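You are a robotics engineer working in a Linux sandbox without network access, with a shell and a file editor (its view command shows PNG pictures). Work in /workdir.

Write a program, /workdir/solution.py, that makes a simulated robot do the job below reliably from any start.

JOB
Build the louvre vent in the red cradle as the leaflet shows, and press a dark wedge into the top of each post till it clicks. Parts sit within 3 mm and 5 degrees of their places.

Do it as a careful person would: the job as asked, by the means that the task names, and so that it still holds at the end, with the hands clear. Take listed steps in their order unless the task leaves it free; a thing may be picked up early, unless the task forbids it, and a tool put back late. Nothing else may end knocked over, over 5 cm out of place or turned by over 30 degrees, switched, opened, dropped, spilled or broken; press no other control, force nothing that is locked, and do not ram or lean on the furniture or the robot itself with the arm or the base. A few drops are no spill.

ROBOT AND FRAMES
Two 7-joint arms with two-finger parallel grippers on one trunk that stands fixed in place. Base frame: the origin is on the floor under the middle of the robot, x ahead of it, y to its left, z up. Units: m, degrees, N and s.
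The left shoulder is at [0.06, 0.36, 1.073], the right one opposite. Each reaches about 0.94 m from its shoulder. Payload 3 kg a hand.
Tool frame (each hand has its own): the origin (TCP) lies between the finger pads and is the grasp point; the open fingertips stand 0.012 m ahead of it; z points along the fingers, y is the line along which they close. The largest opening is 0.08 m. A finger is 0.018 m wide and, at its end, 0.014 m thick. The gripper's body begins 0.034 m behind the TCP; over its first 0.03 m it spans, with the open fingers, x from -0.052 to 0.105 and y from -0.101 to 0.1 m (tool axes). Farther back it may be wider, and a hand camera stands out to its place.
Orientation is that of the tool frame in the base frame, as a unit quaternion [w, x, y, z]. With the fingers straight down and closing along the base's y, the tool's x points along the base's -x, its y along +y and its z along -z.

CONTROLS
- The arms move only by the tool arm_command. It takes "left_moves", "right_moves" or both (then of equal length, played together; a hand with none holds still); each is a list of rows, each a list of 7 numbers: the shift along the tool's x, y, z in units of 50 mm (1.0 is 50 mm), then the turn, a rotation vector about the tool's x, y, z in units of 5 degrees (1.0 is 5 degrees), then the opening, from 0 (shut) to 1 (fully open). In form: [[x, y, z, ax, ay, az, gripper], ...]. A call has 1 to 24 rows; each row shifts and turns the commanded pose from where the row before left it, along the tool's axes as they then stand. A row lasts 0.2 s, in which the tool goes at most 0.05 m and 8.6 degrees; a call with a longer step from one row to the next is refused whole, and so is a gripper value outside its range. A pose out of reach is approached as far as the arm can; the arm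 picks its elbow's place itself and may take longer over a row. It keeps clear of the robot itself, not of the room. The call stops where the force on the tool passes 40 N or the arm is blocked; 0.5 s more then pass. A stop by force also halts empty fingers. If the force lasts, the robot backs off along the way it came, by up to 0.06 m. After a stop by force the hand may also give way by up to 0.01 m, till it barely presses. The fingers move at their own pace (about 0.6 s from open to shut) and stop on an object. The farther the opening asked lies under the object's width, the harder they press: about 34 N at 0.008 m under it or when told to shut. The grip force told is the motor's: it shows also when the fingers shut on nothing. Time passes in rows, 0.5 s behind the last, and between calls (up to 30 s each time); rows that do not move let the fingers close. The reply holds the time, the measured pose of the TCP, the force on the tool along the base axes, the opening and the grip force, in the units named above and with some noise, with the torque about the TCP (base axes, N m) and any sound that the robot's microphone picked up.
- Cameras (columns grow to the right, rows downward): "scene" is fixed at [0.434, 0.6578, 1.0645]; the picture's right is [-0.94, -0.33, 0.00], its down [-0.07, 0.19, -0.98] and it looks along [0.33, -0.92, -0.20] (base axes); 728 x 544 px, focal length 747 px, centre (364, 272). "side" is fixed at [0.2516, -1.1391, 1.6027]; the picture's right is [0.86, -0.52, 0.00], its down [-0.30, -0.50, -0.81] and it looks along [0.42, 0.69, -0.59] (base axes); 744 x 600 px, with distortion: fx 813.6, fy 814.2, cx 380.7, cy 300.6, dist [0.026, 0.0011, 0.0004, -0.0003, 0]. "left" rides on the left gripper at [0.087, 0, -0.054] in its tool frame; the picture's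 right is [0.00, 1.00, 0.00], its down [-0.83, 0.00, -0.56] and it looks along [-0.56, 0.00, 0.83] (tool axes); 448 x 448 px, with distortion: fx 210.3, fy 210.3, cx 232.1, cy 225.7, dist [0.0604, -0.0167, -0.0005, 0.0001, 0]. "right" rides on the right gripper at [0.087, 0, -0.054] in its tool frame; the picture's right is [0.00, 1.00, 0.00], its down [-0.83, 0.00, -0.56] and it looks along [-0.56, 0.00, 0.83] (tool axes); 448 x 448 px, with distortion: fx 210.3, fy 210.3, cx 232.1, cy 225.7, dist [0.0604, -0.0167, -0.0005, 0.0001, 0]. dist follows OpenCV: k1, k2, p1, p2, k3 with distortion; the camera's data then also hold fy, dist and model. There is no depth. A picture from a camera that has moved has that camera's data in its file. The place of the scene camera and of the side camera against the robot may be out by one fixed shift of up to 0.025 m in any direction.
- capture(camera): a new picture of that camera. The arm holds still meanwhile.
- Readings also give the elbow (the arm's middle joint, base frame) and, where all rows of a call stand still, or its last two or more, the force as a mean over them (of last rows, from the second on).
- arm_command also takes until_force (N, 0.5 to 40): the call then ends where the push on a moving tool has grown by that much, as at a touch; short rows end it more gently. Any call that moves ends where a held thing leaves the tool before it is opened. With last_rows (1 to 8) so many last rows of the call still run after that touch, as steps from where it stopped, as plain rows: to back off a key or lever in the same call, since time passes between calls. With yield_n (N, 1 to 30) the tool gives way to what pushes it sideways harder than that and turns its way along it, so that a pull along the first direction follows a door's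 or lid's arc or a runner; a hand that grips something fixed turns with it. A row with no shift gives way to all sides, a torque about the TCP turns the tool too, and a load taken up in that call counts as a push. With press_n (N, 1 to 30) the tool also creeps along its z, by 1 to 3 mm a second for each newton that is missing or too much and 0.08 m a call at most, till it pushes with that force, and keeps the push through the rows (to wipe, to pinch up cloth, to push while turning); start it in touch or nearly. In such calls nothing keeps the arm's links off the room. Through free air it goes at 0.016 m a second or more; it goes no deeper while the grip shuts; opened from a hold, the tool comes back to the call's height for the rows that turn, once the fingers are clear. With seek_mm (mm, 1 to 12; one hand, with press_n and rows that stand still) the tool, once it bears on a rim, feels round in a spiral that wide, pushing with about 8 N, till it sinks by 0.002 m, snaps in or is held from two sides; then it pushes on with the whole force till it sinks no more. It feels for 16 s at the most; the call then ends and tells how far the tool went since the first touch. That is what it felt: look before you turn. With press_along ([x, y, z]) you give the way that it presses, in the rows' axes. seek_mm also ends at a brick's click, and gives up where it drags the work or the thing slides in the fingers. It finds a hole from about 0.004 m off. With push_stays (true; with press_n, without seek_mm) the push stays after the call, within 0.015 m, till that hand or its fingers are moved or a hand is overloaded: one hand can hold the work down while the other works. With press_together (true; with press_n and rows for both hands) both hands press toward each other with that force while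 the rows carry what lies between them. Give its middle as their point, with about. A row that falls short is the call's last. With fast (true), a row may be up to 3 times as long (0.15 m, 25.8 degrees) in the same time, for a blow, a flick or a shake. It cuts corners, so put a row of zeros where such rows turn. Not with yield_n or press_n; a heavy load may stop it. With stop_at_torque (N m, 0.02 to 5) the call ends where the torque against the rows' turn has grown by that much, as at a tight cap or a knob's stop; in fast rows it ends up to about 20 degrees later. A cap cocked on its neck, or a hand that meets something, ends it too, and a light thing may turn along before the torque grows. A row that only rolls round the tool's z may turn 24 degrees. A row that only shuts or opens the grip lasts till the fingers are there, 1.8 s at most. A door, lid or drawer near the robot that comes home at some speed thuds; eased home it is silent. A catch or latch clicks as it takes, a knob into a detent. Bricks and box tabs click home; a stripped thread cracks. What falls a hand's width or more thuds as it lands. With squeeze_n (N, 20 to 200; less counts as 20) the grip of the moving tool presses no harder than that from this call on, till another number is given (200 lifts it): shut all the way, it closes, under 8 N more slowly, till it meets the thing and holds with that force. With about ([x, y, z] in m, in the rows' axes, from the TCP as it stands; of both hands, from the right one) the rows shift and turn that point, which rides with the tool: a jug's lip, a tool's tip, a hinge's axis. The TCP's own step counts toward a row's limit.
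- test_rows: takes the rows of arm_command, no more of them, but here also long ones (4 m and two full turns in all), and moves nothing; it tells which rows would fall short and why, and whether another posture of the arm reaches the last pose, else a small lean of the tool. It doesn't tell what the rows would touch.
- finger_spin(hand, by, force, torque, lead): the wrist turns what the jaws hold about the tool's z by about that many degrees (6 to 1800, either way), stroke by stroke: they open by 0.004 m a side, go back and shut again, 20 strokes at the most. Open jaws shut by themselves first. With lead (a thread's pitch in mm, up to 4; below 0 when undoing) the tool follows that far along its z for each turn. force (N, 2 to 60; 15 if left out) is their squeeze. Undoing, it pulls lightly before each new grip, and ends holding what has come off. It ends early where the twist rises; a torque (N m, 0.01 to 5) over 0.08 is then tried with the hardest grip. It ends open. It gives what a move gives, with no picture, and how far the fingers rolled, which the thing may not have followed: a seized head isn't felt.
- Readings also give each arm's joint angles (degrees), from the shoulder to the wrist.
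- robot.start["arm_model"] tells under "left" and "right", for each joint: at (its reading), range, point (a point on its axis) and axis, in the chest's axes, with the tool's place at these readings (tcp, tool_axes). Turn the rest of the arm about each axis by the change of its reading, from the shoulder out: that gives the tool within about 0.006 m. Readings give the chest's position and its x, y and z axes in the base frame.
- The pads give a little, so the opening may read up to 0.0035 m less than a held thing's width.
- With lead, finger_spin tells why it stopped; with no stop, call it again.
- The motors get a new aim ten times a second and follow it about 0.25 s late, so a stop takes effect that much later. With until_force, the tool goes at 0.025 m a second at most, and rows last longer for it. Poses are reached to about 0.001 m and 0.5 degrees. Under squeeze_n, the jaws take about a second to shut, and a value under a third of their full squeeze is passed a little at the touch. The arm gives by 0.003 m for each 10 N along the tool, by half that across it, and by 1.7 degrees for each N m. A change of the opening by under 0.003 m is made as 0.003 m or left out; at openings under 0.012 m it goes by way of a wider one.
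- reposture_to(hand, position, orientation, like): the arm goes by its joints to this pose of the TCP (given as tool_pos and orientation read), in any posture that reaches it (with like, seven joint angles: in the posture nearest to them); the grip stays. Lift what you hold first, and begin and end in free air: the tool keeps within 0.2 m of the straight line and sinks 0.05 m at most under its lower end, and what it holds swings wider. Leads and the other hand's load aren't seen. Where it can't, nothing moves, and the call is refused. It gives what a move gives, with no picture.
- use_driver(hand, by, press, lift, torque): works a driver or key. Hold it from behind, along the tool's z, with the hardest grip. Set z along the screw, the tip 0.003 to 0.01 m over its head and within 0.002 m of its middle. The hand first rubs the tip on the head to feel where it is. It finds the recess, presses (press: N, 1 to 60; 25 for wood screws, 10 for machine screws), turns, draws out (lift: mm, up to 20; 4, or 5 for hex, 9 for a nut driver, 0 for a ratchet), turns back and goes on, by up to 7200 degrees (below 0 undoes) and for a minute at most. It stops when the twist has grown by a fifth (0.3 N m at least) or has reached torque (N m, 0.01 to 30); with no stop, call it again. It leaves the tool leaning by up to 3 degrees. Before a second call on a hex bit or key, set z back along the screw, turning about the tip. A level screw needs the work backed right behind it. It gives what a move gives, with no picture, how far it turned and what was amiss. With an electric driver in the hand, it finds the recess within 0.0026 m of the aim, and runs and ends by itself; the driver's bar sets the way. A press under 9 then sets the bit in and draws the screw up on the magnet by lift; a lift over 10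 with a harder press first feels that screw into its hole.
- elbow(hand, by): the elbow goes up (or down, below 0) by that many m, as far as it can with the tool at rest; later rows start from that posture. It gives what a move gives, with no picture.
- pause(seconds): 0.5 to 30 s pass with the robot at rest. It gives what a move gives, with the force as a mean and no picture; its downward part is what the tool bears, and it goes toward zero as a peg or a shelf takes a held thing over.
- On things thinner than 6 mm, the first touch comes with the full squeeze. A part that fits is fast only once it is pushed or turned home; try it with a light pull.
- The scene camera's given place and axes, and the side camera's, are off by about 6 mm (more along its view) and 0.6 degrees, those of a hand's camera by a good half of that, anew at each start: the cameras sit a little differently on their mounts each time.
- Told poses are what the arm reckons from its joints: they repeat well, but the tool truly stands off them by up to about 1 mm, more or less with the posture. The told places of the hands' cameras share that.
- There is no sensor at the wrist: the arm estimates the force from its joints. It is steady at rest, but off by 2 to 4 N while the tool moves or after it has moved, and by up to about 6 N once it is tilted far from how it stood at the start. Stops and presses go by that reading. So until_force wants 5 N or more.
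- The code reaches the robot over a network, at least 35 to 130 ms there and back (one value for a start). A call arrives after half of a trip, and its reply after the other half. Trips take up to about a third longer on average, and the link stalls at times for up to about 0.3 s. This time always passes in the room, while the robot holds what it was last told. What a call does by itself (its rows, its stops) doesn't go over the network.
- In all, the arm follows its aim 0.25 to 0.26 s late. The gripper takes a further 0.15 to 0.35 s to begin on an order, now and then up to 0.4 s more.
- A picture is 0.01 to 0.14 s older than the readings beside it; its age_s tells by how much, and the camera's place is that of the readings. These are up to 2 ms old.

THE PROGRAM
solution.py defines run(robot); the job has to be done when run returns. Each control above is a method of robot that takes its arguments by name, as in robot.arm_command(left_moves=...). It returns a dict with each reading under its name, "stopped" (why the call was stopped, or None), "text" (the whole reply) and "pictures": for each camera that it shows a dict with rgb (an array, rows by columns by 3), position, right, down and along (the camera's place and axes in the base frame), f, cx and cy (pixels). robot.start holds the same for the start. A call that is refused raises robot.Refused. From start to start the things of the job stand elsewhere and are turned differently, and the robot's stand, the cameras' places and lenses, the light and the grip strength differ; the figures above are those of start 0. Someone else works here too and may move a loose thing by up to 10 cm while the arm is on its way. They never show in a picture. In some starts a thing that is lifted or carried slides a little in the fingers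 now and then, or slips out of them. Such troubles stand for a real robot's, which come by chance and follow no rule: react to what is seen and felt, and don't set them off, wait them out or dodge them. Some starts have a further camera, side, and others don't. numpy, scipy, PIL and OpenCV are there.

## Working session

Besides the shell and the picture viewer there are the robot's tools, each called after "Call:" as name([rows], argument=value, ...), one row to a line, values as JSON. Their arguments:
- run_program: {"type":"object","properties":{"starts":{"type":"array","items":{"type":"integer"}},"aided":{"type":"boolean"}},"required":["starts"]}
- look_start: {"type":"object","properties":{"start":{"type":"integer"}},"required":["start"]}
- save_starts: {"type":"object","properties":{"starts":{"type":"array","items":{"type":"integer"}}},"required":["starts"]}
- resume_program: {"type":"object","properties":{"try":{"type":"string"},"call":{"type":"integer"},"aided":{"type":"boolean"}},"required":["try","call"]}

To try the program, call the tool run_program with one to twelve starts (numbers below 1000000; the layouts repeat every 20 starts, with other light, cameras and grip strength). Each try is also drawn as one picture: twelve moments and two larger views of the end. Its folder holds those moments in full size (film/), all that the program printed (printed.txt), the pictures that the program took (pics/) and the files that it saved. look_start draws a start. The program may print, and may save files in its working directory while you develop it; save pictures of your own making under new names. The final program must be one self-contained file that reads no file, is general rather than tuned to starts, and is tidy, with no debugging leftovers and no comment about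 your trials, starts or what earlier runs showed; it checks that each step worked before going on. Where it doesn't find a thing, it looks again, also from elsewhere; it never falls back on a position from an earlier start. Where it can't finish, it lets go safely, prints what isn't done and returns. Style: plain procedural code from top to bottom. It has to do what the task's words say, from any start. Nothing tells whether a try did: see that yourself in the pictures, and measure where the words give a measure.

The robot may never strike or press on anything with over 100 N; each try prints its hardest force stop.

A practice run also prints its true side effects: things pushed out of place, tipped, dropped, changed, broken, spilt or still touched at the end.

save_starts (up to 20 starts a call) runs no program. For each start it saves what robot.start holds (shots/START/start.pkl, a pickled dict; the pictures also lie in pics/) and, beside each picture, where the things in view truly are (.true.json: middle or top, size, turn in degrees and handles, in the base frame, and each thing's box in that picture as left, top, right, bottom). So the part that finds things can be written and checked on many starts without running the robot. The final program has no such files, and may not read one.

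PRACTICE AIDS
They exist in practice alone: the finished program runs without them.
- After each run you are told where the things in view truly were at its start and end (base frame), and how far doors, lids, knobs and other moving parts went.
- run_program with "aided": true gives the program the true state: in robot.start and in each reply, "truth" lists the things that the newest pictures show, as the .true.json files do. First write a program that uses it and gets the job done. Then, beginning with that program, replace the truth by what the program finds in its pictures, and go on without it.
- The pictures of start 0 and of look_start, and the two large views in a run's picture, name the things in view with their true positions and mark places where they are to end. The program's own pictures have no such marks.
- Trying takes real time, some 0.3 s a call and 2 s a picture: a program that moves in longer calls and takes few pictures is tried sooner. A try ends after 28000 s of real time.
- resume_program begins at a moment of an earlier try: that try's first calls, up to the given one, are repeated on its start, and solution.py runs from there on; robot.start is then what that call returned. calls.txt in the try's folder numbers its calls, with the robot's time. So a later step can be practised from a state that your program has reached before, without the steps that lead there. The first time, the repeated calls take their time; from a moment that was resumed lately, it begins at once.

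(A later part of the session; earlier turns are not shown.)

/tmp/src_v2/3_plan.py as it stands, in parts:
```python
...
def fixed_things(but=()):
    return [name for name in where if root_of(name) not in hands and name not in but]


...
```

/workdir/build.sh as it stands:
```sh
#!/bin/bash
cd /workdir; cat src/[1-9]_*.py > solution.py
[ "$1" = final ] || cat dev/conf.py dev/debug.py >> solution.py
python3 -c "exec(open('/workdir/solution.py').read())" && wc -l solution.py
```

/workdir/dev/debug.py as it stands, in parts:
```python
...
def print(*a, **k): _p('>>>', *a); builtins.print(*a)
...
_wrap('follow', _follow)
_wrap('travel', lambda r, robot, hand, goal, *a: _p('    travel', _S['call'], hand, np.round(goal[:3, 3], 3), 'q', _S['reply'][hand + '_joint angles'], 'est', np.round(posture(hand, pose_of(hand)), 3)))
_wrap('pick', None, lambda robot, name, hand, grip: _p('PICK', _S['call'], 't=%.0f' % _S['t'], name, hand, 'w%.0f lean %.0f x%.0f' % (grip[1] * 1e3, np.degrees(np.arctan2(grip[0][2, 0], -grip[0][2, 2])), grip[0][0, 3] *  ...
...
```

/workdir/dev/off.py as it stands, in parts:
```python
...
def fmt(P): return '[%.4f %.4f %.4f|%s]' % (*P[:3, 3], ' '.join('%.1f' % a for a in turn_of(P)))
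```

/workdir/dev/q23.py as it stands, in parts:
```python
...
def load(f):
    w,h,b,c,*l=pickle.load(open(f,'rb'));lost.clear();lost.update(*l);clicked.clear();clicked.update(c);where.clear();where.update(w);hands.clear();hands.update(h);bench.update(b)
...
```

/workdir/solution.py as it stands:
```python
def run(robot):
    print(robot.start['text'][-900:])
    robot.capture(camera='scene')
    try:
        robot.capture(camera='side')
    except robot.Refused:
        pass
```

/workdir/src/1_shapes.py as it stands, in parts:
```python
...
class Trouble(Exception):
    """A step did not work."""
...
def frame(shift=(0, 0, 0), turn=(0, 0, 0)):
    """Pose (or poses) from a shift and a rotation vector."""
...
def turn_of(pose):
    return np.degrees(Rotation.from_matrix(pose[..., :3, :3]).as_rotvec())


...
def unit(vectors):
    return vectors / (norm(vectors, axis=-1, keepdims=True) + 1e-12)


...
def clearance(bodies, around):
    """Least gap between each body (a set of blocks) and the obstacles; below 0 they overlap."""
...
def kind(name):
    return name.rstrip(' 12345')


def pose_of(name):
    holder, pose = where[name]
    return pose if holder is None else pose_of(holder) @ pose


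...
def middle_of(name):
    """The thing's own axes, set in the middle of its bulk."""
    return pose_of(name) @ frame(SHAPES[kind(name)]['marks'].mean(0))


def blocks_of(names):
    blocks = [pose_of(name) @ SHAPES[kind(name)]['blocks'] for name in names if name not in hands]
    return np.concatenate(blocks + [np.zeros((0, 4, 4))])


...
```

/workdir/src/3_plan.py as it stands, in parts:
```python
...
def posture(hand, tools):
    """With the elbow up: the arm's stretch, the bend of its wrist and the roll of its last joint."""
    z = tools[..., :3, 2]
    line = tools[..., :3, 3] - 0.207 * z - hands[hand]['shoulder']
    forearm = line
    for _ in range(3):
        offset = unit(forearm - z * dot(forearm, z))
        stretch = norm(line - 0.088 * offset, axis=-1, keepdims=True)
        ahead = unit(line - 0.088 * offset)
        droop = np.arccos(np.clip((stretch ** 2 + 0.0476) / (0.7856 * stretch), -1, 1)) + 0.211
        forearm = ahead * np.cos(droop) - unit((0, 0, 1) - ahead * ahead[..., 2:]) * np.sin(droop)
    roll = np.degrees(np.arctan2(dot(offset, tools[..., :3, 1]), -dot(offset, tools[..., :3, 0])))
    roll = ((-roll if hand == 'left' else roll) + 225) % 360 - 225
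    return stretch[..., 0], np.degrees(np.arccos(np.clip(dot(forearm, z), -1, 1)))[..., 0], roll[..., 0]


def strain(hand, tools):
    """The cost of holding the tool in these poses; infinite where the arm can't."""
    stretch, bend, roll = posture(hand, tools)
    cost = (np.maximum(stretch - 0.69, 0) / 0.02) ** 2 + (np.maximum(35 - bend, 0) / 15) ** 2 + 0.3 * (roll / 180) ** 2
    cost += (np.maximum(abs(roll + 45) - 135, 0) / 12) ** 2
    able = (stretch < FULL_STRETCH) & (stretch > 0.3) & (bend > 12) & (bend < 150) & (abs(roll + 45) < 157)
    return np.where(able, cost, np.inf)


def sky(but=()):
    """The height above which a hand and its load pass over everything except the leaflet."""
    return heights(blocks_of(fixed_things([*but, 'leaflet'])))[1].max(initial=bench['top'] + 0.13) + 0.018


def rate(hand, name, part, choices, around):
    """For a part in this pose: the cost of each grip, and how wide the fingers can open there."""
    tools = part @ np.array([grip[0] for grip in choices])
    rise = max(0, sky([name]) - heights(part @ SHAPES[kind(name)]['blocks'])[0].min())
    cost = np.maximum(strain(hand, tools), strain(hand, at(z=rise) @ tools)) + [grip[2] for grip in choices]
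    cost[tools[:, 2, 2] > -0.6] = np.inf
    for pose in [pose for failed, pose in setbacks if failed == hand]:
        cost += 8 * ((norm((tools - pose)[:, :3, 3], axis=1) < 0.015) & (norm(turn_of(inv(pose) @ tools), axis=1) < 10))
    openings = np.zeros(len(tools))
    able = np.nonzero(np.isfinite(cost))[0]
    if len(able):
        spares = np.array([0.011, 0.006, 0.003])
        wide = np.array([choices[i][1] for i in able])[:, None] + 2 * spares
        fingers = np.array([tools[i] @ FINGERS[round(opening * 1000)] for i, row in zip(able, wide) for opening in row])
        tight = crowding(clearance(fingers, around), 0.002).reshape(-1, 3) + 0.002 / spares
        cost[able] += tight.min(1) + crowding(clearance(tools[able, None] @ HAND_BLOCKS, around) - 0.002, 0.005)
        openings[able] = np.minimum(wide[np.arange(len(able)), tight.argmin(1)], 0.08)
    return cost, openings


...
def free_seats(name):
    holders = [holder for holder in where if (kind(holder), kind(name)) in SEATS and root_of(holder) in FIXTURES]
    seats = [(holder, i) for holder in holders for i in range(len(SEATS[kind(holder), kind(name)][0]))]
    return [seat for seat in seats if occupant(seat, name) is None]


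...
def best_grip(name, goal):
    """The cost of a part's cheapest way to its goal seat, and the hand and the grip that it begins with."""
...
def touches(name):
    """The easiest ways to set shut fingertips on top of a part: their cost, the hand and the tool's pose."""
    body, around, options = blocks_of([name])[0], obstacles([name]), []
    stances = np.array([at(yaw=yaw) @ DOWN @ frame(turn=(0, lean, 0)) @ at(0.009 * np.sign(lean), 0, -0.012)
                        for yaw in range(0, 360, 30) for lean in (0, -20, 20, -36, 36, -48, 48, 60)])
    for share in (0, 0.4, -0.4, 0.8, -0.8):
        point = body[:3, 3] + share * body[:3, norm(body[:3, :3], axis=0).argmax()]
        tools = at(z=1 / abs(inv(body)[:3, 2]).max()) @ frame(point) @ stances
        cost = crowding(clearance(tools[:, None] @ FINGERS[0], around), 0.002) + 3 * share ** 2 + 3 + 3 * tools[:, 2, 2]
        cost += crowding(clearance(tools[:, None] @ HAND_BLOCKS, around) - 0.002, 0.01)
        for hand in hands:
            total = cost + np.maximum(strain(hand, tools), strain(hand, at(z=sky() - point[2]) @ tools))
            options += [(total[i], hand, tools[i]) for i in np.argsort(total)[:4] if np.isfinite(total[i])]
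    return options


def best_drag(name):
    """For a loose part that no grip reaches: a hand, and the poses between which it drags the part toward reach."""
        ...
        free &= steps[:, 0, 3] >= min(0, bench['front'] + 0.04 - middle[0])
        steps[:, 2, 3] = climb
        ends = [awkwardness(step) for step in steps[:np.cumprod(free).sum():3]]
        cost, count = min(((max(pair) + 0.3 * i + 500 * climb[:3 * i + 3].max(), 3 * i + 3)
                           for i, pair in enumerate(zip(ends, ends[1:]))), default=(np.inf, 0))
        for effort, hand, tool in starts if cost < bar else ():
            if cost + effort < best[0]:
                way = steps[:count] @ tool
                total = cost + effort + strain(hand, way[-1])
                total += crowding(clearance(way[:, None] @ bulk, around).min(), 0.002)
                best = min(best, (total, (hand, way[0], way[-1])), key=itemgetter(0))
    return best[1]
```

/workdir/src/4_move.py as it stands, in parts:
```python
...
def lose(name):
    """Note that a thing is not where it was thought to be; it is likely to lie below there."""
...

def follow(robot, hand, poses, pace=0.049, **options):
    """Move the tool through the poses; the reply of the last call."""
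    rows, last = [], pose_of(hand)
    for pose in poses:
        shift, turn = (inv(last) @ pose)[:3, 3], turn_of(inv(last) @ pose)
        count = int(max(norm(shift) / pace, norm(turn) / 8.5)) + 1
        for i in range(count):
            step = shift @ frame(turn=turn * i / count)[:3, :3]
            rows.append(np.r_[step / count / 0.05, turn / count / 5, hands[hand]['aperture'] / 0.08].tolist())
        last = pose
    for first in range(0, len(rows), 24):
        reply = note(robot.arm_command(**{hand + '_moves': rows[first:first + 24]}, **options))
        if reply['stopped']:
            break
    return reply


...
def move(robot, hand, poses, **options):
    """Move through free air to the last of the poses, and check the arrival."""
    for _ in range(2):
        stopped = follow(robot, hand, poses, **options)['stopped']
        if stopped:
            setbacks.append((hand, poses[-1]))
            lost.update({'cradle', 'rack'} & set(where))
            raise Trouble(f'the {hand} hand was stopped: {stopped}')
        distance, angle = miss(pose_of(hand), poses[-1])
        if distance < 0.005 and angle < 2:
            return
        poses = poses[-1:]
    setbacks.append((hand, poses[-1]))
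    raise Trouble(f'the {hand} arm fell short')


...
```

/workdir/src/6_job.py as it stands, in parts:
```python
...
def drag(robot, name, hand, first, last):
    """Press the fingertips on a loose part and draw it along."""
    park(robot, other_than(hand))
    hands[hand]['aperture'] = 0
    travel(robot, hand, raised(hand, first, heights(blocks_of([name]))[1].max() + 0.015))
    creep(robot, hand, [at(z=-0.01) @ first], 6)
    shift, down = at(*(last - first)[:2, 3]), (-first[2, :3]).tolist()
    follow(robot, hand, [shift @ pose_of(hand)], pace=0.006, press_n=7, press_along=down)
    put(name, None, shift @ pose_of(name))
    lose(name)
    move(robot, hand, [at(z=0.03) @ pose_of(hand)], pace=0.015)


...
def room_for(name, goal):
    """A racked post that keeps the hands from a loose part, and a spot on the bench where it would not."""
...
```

```bash
cd /workdir; grep -B6 -A3 "blocked" runs/035_start336/log.txt | cut -c1-230 | head -50
```

```text
     fit bottom rail 0.82 (e0.90 c0.51 L1208) d [0.5 0.1 0.3] mm [-0. -0. -0.] deg
     fit slat 1      0.72 (e0.74 c0.98 L265) d [ 0.  -0.1  0.6] mm [0.8 0.2 0. ] deg
SLIDE 140 slat 4 left [0.8311 0.0383 0.7676|177.3 -0.0 31.3] [0.8311 0.1983 0.7676|177.3 -0.0 31.3]
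    travel 141 right [ 0.47 -0.45  1.08] q [-29.9, -23.6, 16.4, 140.8, 7.1, 62.2, -18.2] est [  0.396  61.856 -12.153]
    travel 143 left [0.831 0.038 0.784] q [28.2, 70.0, -8.2, 55.5, -2.1, 36.8, -151.9] est [   0.697   37.249 -147.625]
    follow 144 left err [ 2.7 -3.  11.9] [-0.3 -0.7 -0.1] F [-0.2  1.7  1.4] o 0.0 
    follow 145 left err [ 3.3 -3.9 11.5] [-0.6 -0.6  0. ] F [0.1 2.7 0.6] o 0.0 stopped in row 3 (left hand): the arm was blocked (forearm on something outside); the commanded pose is now the measured one
    follow 146 left err [  5.3 -62.3  -8.8] [-0.4 -1.3 -0.4] F [ 0.2  1.5 -0.7] o 0.0 stopped in row 20 (left hand): the arm was blocked (hand on something outside); the commanded pose is now the measured one
    follow 147 left err [-0.9  2.6 -2.9] [0.1 0.2 0. ] F [-0.7  0.   0.7] o 0.0 
FIND 147 slat 4
    travel 149 left [0.74  0.12  0.957] q [45.1, 42.7, -35.2, 80.1, 25.6, 65.3, 6.7] est [ 0.64  61.877 19.75 ]
--
     fit cradle      0.77 (e0.77 c0.66 L2230) d [1.7 0.8 0.3] mm [ 0.  -0.  -0.2] deg
     fit rack        0.85 (e0.85 c0.84 L2079) d [-0.2  1.1  0.2] mm [ 0. -0.  0.] deg
     fit slat 4      0.83 (e0.86 c0.85 L261) d [ 1.1  0.  -0. ] mm [0.1 0.1 0.1] deg
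     confirm 0.87 [0.9023 -0.0324 0.7418|40.6 -101.7 -102.1]
SLIDE 152 slat 4 left [0.8386 0.0395 0.7594|177.3 -0.0 31.3] [0.8386 0.1995 0.7594|177.3 -0.0 31.3]
    travel 154 left [0.839 0.04  0.775] q [25.7, 74.3, -4.7, 48.4, -6.2, 39.3, -150.9] est [   0.707   39.443 -148.851]
    follow 155 left err [ 6.  -4.1 21.1] [-0.8 -1.3 -0.1] F [0.1 1.  0.5] o 0.0 stopped in row 7 (left hand): the arm was blocked (forearm on something outside); the commanded pose is now the measured one
    follow 156 left err [  6.2 -38.3  -4.9] [-0.5 -1.2 -0.1] F [1.4 0.3 0.2] o 0.0 stopped in row 24 (left hand): the arm was blocked (forearm on something outside); the commanded pose is now the measured one
    follow 157 left err [-0.7  0.8 -2.4] [0.1 0.1 0. ] F [-0.2  0.6 -0.2] o 0.0 
FIND 157 slat 4
    travel 159 left [0.74  0.128 0.958] q [41.8, 40.5, -30.8, 81.6, 21.8, 63.8, 7.7] est [ 0.637 61.265 19.115]
```

```bash
cd /workdir; python3 - <<'E'
import re
def sub(f,a,b):
    s=open(f).read(); assert s.count(a)==1,(f,a,s.count(a)); open(f,'w').write(s.replace(a,b))
P='src/3_plan.py';M='src/4_move.py';J='src/6_job.py'
sub(P,'''    """With the elbow up: the arm's stretch, the bend of its wrist and the roll of its last joint."""''',
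'''    """With the elbow up: the arm's stretch, the bend of its wrist, the roll of its last joint and the forearm's end."""''')
sub(P,'''    return stretch[..., 0], np.degrees(np.arccos(np.clip(dot(forearm, z), -1, 1)))[..., 0], roll[..., 0]
''','''    hinge, end = unit(np.cross(forearm, z)), frame(hands[hand]['shoulder'] + stretch * ahead)
    level = unit(np.cross(hinge, (0, 0, 1)))
    end[..., :3, :3] = np.stack([0.055 * level, 0.11 * hinge, 0.055 * np.cross(level, hinge)], -1)
    return stretch[..., 0], np.degrees(np.arccos(np.clip(dot(forearm, z), -1, 1)))[..., 0], roll[..., 0], end
''')
sub(P,'''    stretch, bend, roll = posture(hand, tools)
''','''    stretch, bend, roll, end = posture(hand, tools)
''')
sub(P,'''    return np.where(able, cost, np.inf)

''','''    able &= clearance(end.reshape(-1, 1, 4, 4), blocks_of(fixed_things())).reshape(able.shape) > 0.003
    return np.where(able, cost, np.inf)


def reluctance(hand, tools):
    """The cost of trying again in poses that have not worked."""
    return sum(8 * ((norm((tools - pose)[:, :3, 3], axis=1) < 0.015) & (norm(turn_of(inv(pose) @ tools), axis=1) < 10))
               for failed, pose in setbacks if failed == hand)

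''')
sub(P,'''    for pose in [pose for failed, pose in setbacks if failed == hand]:
        cost += 8 * ((norm((tools - pose)[:, :3, 3], axis=1) < 0.015) & (norm(turn_of(inv(pose) @ tools), axis=1) < 10))
''','''    cost += reluctance(hand, tools)
''')
sub(P,'''            total = cost + np.maximum(strain(hand, tools), strain(hand, at(z=sky() - point[2]) @ tools))
''','''            total = cost + np.maximum(strain(hand, tools), strain(hand, at(z=sky() - point[2]) @ tools))
            total += reluctance(hand, tools)
''')
sub(P,"total = cost + effort + strain(hand, way[-1])","total = cost + effort + strain(hand, way).max()")
sub(M,'''def follow(robot, hand, poses, pace=0.049, **options):''','''def collided(hand, goal, reason):
    """Note that an arm has met something on its way, and may have shifted it."""
    setbacks.append((hand, goal))
    lost.update({'cradle', 'rack'} & set(where))
    return Trouble(f'the {hand} hand was stopped: {reason}')


def follow(robot, hand, poses, pace=0.049, **options):''')
sub(M,'''        if reply['stopped']:
            break
    return reply
''','''        if 'blocked' in str(reply['stopped']):
            raise collided(hand, poses[-1], reply['stopped'])
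        if reply['stopped']:
            break
    return reply
''')
sub(M,'''            setbacks.append((hand, poses[-1]))
            lost.update({'cradle', 'rack'} & set(where))
            raise Trouble(f'the {hand} hand was stopped: {stopped}')
''','''            raise collided(hand, poses[-1], stopped)
''')
sub(J,'''    put(name, None, shift @ pose_of(name))
    lose(name)
''','''    put(name, None, shift @ pose_of(name))
    lose(name)
    setbacks.append((hand, first))  # this counts only if the part is found where it was
''')
sub('dev/debug.py',"np.round(posture(hand, pose_of(hand)), 3)","np.round(posture(hand, pose_of(hand))[:3], 3)")
E
grep -n "posture(\|strain(" src/*.py | cut -c1-150; awk 'length>120{print FILENAME": "FNR}' src/*.py
cat > dev/q25.py <<'E'
__name__='x';exec(open('/workdir/dev/q23.py').read())
for f in('runs/060_start419/state144.pkl','runs/060_start410/state192.pkl','runs/060_start410/state203.pkl'):
    load(f);bench.setdefault('front',.555)
    for n in where:
        if kind(n)=='slat' and where[n][0] is None:
            t=time.time();goal=[s for s in free_seats(n) if s[0]=='bottom rail'][0]
            print(f,n,fmt(middle_of(n)),best_grip(n,goal)[0]);p=best_drag(n);print(p and (p[0],fmt(p[1]),fmt(p[2])),time.time()-t)
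            if not p: print(room_for(n,goal),time.time()-t)
E
python3 dev/q25.py
```

```text
src/3_plan.py:64:def posture(hand, tools):
src/3_plan.py:83:def strain(hand, tools):
src/3_plan.py:85:    stretch, bend, roll, end = posture(hand, tools)
src/3_plan.py:108:    cost = np.maximum(strain(hand, tools), strain(hand, at(z=rise) @ tools)) + [grip[2] for grip in choices]
src/3_plan.py:187:    cost = strain(hand, way).max(1) + crowding(clearance(way @ WRIST, around), 0.01)
src/3_plan.py:242:            total = cost + np.maximum(strain(hand, tools), strain(hand, at(z=sky() - point[2]) @ tools))
src/3_plan.py:274:                total = cost + effort + strain(hand, way).max()
src/4_move.py:129:        routes.append((abs(np.diff(posture(hand, way)[2])).max() > 120, count, way))
src/4_move.py:133:        while posture(hand, pose)[0] > FULL_STRETCH or clearance(pose @ bulk[None], leaflet)[0] < 0.02:
src/5_track.py:118:    free = (clearance(way[:, None] @ bulk_of(hand), obstacles()) > 0.025) & (strain(hand, way) < 2)
src/6_job.py:97:    goal = tools[np.argmax(room - 0.002 * strain(hand, tools))]
src/6_job.py:134:        worth = min(shares) + sum(shares) / 4 - abs(y) - 2 * z - abs(x) - 0.05 * strain(hand, pose)
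runs/060_start419/state144.pkl slat 5 [0.8410 0.0198 0.7432|85.8 31.7 31.8] inf
None 4.009572982788086
('post 1', ('bench', 2)) 8.370026350021362
runs/060_start410/state192.pkl slat 3 [0.8459 0.0614 0.7420|24.9 -113.2 -113.8] inf
('left', '[0.8274 0.1011 0.7602|106.7 -106.7 34.7]', '[0.8274 0.2911 0.7602|106.7 -106.7 34.7]') 6.8475728034973145
runs/060_start410/state203.pkl slat 3 [0.8457 0.0616 0.7419|88.6 19.3 19.3] inf
('left', '[0.8367 0.0814 0.7599|135.2 -78.1 43.9]', '[0.8506 0.2408 0.7599|135.2 -78.1 43.9]') 8.087644577026367
```

```bash
cd /workdir; cat > dev/conf.py <<'E'


DROP = {}
DROPRISE = {}
JOG = (0.03, 0.03, 0, 0.8, 0.8, 0.8)
MAXDROPS = 5
DROPROWS = {'wedge': (1, 3), 'post': (2, 4), 'slat': (2, 4)}
SEED = 7
FRONT = 0.555
ORIGINS = [(0.779,-0.474,-5),(0.772,-0.558,-5)]
FLIP = []
FORCE = []
NUDGE = []
RESUME = '/workdir/runs/060_start419/state144.pkl'
STOP_AFTER = None
E
./build.sh; sed -n 186,200p runs/060_start410/calls.txt; grep -n "look 193\|look 190" runs/060_start410/log.txt
```

```text
1851 solution.py
186 375.0 s arm_command
187 380.6 s reposture_to
188 383.8 s arm_command
189 383.9 s capture
190 388.8 s arm_command
191 388.9 s capture
192 392.5 s arm_command
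193 392.6 s capture
194 394.1 s arm_command
195 395.0 s arm_command
196 395.1 s capture
197 399.1 s arm_command
198 404.6 s arm_command
199 405.6 s arm_command
200 407.0 s arm_command
341:   look 190 right t=392 faint 14
344:   look 193 right t=395 faint 14
```

Call:
resume_program(try="060_start419", call=146)

```text
start 419: the program ran to its end; ended at 417 s after 36 calls; force stops 0; side effects: none; picture: runs/062_start419/film.png
truly, at the start (base frame, m): red vent cradle middle [0.736, -0.228, 0.755], turned 65.0 degrees; dark bottom rail middle [0.779, -0.474, 0.762], turned -5.0 degrees; light top rail middle [0.772, -0.558, 0.759], turned -5.0 degrees; pale slat middle [0.765, 0.201, 0.804], turned -47.0 degrees; pale slat middle [0.764, 0.157, 0.804], turned -47.0 degrees; pale slat middle [0.762, 0.113, 0.804], turned -47.0 degrees; pale slat middle [0.761, 0.069, 0.804], turned -47.0 degrees; pale slat middle [0.759, 0.025, 0.804], turned -47.0 degrees; tenoned post middle [0.685, 0.206, 0.812], turned -92.0 degrees; tenoned post middle [0.679, 0.026, 0.812], turned -92.0 degrees; dark wedge middle [0.683, 0.141, 0.773], turned -92.0 degrees; dark wedge middle [0.681, 0.091, 0.773], turned -92.0 degrees; slat rack middle [0.722, 0.115, 0.754], turned -92.0 degrees
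truly, at the end (base frame, m): red vent cradle middle [0.736, -0.228, 0.755], turned 65.0 degrees; dark bottom rail middle [0.736, -0.228, 0.773], turned 65.0 degrees; light top rail middle [0.772, -0.558, 0.759], turned -5.0 degrees; pale slat middle [0.707, -0.29, 0.825], turned -70.0 degrees; pale slat middle [0.722, -0.259, 0.825], turned -70.0 degrees; pale slat middle [0.75, -0.197, 0.825], turned -70.0 degrees; pale slat middle [0.765, -0.167, 0.825], turned 110.0 degrees; pale slat middle [0.863, 0.057, 0.743], turned -118.0 degrees; tenoned post middle [0.605, -0.05, 0.801], turned 0.0 degrees; tenoned post middle [0.679, 0.026, 0.812], turned -92.0 degrees; dark wedge middle [0.683, 0.141, 0.773], turned -92.0 degrees; dark wedge middle [0.682, 0.091, 0.773], turned -92.0 degrees; slat rack middle [0.722, 0.114, 0.754], turned -92.0 degrees; louvre vent leaflet middle [1.005, -0.176, 0.873], turned -99.0 degrees
Traceback (most recent call last):
  File "solution.py", line 1847, in run
    try: _run(_Robot(robot))
         ~~~~^^^^^^^^^^^^^^^
  File "solution.py", line 1694, in run
    fill(robot, *steps[0])
    ~~~~^^^^^^^^^^^^^^^^^^
  File "solution.py", line 1838, in fill
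    _fill(robot, *a)
    ~~~~~^^^^^^^^^^^
  File "solution.py", line 1672, in fill
    advance(robot, *task)
    ~~~~~~~^^^^^^^^^^^^^^
  File "solution.py", line 1823, in advance
    else: _adv(robot, name, goal)
          ~~~~^^^^^^^^^^^^^^^^^^^
  File "solution.py", line 1611, in advance
    cost, hand, grip = best_grip(name, goal)
                       ~~~~~~~~~^^^^^^^^^^^^
  File "solution.py", line 871, in best_grip
    options += [(total + offering(hand, grip[0], around)[0], hand, grip, end)
                         ~~~~~~~~^^^^^^^^^^^^^^^^^^^^^^^
  File "solution.py", line 845, in offering
    cost = strain(hand, way).max(1) + crowding(clearance(way @ WRIST, around), 0.01)
           ~~~~~~^^^^^^^^^^^
  File "solution.py", line 743, in strain
    stretch, bend, roll, end = posture(hand, tools)
                               ~~~~~~~^^^^^^^^^^^^^
  File "solution.py", line 735, in posture
    hinge, end = unit(np.cross(forearm, z)), frame(hands[hand]['shoulder'] + stretch * ahead)
                                             ~~~~~^^^^^^^^^^^^^^^^^^^^^^^^^^^^^^^^^^^^^^^^^^^
  File "solution.py", line 29, in frame
    pose[..., :3, :3] = Rotation.from_rotvec(np.radians(turn)).as_matrix()
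                        ~~~~~~~~~~~~~~~~~~~~^^^^^^^^^^^^^^^^^^
  File "scipy/spatial/transform/_rotation.pyx", line 1280, in scipy.spatial.transform._rotation.Rotation.from_rotvec
ValueError: Expected `rot_vec` to have shape (3,) or (N, 3), got (72, 3, 3)
```

```bash
cd /workdir; python3 - <<'E'
def sub(f,a,b):
    s=open(f).read(); assert s.count(a)==1,(f,a,s.count(a)); open(f,'w').write(s.replace(a,b))
P='src/3_plan.py'
sub(P,'''    hinge, end = unit(np.cross(forearm, z)), frame(hands[hand]['shoulder'] + stretch * ahead)
    level = unit(np.cross(hinge, (0, 0, 1)))
    end[..., :3, :3] = np.stack([0.055 * level, 0.11 * hinge, 0.055 * np.cross(level, hinge)], -1)
''','''    hinge, wrist = unit(np.cross(forearm, z)), hands[hand]['shoulder'] + stretch * ahead
    level, end = unit(np.cross(hinge, (0, 0, 1))), tools.copy()
    end[..., :3, :] = np.stack([0.055 * level, 0.11 * hinge, 0.055 * np.cross(level, hinge), wrist], -1)
''')
E
./build.sh; sed -n 105,125p src/5_track.py; python3 dev/q25.py
```

```text
1851 solution.py
            gone = track_seated(view, thing) < ABSENT and len(family(thing)) == 1 and sight(view, thing) > 0.3
        if gone:
            lose(thing)
            raise Trouble(f'the {kind(thing)} is not where it was')
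    for part in load_of(hand) + chain[-1:]:
        which_end_up(view, part)
    return view


def draw_near(robot, hand, name):
    """Bring the hand's camera close to a thing along its line of sight, as far as there is room."""
    line = (middle_of(name) - pose_of(hand) @ hands[hand]['eye'])[:3, 3]
    way = frame(np.linspace(0, max(0, norm(line) - 0.19), 15)[:, None] * unit(line)) @ pose_of(hand)
    free = (clearance(way[:, None] @ bulk_of(hand), obstacles()) > 0.025) & (strain(hand, way) < 2)
    move(robot, hand, [way[np.cumprod(free[1:]).sum()]], pace=0.03)


def view_from(robot, hand, pose, close_to=None):
    park(robot, other_than(hand))
    if not load_of(hand):
        hands[hand]['aperture'] = 0.08
runs/060_start419/state144.pkl slat 5 [0.8410 0.0198 0.7432|85.8 31.7 31.8] inf
None 3.2393410205841064
('post 1', ('bench', 2)) 6.647145986557007
runs/060_start410/state192.pkl slat 3 [0.8459 0.0614 0.7420|24.9 -113.2 -113.8] inf
('left', '[0.8274 0.1011 0.7602|106.7 -106.7 34.7]', '[0.8274 0.2911 0.7602|106.7 -106.7 34.7]') 4.042210340499878
runs/060_start410/state203.pkl slat 3 [0.8457 0.0616 0.7419|88.6 19.3 19.3] inf
('left', '[0.8367 0.0814 0.7599|135.2 -78.1 43.9]', '[0.8506 0.2408 0.7599|135.2 -78.1 43.9]') 4.317376375198364
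```

Call:
resume_program(try="060_start419", call=146)

```text
start 419: the program ran to its end; ended at 613 s after 141 calls; force stops 0; side effects: none; picture: runs/063_start419/film.png
truly, at the start (base frame, m): red vent cradle middle [0.736, -0.228, 0.755], turned 65.0 degrees; dark bottom rail middle [0.779, -0.474, 0.762], turned -5.0 degrees; light top rail middle [0.772, -0.558, 0.759], turned -5.0 degrees; pale slat middle [0.765, 0.201, 0.804], turned -47.0 degrees; pale slat middle [0.764, 0.157, 0.804], turned -47.0 degrees; pale slat middle [0.762, 0.113, 0.804], turned -47.0 degrees; pale slat middle [0.761, 0.069, 0.804], turned -47.0 degrees; pale slat middle [0.759, 0.025, 0.804], turned -47.0 degrees; tenoned post middle [0.685, 0.206, 0.812], turned -92.0 degrees; tenoned post middle [0.679, 0.026, 0.812], turned -92.0 degrees; dark wedge middle [0.683, 0.141, 0.773], turned -92.0 degrees; dark wedge middle [0.681, 0.091, 0.773], turned -92.0 degrees; slat rack middle [0.722, 0.115, 0.754], turned -92.0 degrees
truly, at the end (base frame, m): red vent cradle middle [0.736, -0.228, 0.755], turned 65.0 degrees; dark bottom rail middle [0.736, -0.229, 0.773], turned 65.0 degrees; light top rail middle [0.736, -0.229, 0.876], turned 65.0 degrees; pale slat middle [0.707, -0.29, 0.825], turned -70.0 degrees; pale slat middle [0.721, -0.259, 0.825], turned -70.0 degrees; pale slat middle [0.75, -0.198, 0.825], turned -70.0 degrees; pale slat middle [0.765, -0.167, 0.825], turned 110.0 degrees; pale slat middle [0.736, -0.229, 0.825], turned 110.0 degrees; tenoned post middle [0.688, -0.331, 0.829], turned 65.0 degrees; tenoned post middle [0.784, -0.126, 0.829], turned -115.0 degrees; dark wedge middle [0.784, -0.126, 0.892],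 turned -115.0 degrees; dark wedge middle [0.688, -0.331, 0.892], turned -115.0 degrees; orange work shirt middle [0.723, 0.48, 0.751], its own corners (two of the hem, then the upper outer ends) [[0.88, 0.525, 0.748], [0.881, 0.433, 0.75], [0.778, 0.38, 0.75], [0.778, 0.58, 0.75]], the middle of its top edge [0.906, 0.48, 0.742], 29% lying open
The vent is built.
```

```bash
cd /workdir; grep -E "SLIDE|>>>|PICK|blocked" runs/063_start419/log.txt | cut -c1-150; sed -i "s#^RESUME.*#RESUME = '/workdir/runs/060_start410/state192.pkl'#; s#^ORIGINS.*#ORIGINS = [(0.747,-0.416,173),(0.854,-0.533,170)]#" dev/conf.py; ./build.sh
```

```text
PICK 0 t=0 post 1 left w44 lean 0 x0 z94 [0.6856 0.2076 0.7503|-0.1 -0.2 -92.4]
SLIDE 16 slat 5 left [0.8124 0.0530 0.7611|106.7 -106.7 34.7] [0.8263 0.2124 0.7611|106.7 -106.7 34.7]
PICK 26 t=384 slat 5 left w40 lean 105 x0 z21 [0.8079 0.0706 0.7426|81.7 44.8 44.6]
PICK 40 t=416 slat 5 right w40 lean 0 x0 z104 [0.6307 0.0007 0.9954|-0.0 -0.1 15.3]
PICK 58 t=455 post 1 right w44 lean 0 x0 z94 [0.6056 -0.0498 0.7395|-0.1 0.1 -0.6]
PICK 73 t=482 post 2 right w44 lean 0 x0 z94 [0.6794 0.0247 0.7514|0.1 0.1 -92.3]
PICK 88 t=508 top rail right w44 lean 0 x0 z18 [0.7723 -0.5589 0.7496|-0.0 0.2 175.6]
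PICK 106 t=542 wedge 2 right w20 lean 0 x0 z32 [0.6801 0.0927 0.7554|0.0 0.1 -92.0]
PICK 124 t=578 wedge 1 right w20 lean -12 x0 z32 [0.6825 0.1426 0.7560|-0.1 -0.2 -92.0]
>>> The vent is built.
1851 solution.py
```

Call:
resume_program(try="060_start410", call=196)

```text
start 410: the program ran to its end; ended at 691 s after 139 calls; force stops 0; side effects: none; picture: runs/064_start410/film.png
truly, at the start (base frame, m): red vent cradle middle [0.746, -0.191, 0.755], turned 47.0 degrees; dark bottom rail middle [0.747, -0.416, 0.762], turned 173.0 degrees; light top rail middle [0.854, -0.533, 0.759], turned 170.0 degrees; pale slat middle [0.753, 0.265, 0.804], turned -43.0 degrees; pale slat middle [0.754, 0.221, 0.804], turned -43.0 degrees; pale slat middle [0.755, 0.177, 0.804], turned -43.0 degrees; pale slat middle [0.757, 0.133, 0.804], turned -43.0 degrees; pale slat middle [0.758, 0.089, 0.804], turned -43.0 degrees; tenoned post middle [0.655, 0.4, 0.765], turned 82.0 degrees; tenoned post middle [0.678, 0.084, 0.812], turned -88.0 degrees; dark wedge middle [0.675, 0.199, 0.773], turned -88.0 degrees; dark wedge middle [0.676, 0.149, 0.773], turned -88.0 degrees; slat rack middle [0.715, 0.175, 0.754], turned -88.0 degrees; orange work shirt middle [0.723, 0.53, 0.75], its own corners (two of the hem, then the upper outer ends) [[0.881, 0.575, 0.749], [0.881, 0.483, 0.75], [0.778, 0.43, 0.75], [0.778, 0.63, 0.75]], the middle of its top edge [0.906, 0.53, 0.742], 28% lying open
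truly, at the end (base frame, m): red vent cradle middle [0.746, -0.191, 0.755], turned 47.0 degrees; dark bottom rail middle [0.746, -0.191, 0.773], turned -133.0 degrees; light top rail middle [0.746, -0.191, 0.876], turned -133.0 degrees; pale slat middle [0.723, -0.216, 0.825], turned -88.0 degrees; pale slat middle [0.699, -0.241, 0.825], turned 92.0 degrees; pale slat middle [0.792, -0.141, 0.825], turned 92.0 degrees; pale slat middle [0.769, -0.166, 0.825], turned -88.0 degrees; pale slat middle [0.746, -0.191, 0.825], turned -88.0 degrees; tenoned post middle [0.823, -0.108, 0.829], turned -133.0 degrees; tenoned post middle [0.669, -0.274, 0.829], turned -133.0 degrees; dark wedge middle [0.823, -0.108, 0.892], turned -133.0 degrees; dark wedge middle [0.669, -0.274, 0.892], turned -133.0 degrees; orange work shirt middle [0.723, 0.53, 0.751], its own corners (two of the hem, then the upper outer ends) [[0.881, 0.575, 0.749], [0.881, 0.483, 0.75], [0.778, 0.43, 0.75], [0.778, 0.63, 0.75]], the middle of its top edge [0.906, 0.53, 0.742], 29% lying open
truly, parts that move: brown spares carton left bottom flap turns from 90 (shut) to 0 (open) degrees: 0 at the start, 0 to 0 on the way, 0 at the end
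The vent is built.
```

```bash
cd /workdir; grep -E "SLIDE|>>>|blocked" runs/064_start410/log.txt | cut -c1-150; cp -r src bak/src_065; ./build.sh final; awk 'length>120{print FILENAME": "FNR}' solution.py; python3 -m pyflakes solution.py 2>&1 | head; grep -n "open(\|pickle\|truth" solution.py
```

```text
SLIDE 0 slat 3 left [0.8274 0.1011 0.7602|106.7 -106.7 34.7] [0.8274 0.2911 0.7602|106.7 -106.7 34.7]
>>> The vent is built.
1705 solution.py
python3.13: No module named pyflakes
```

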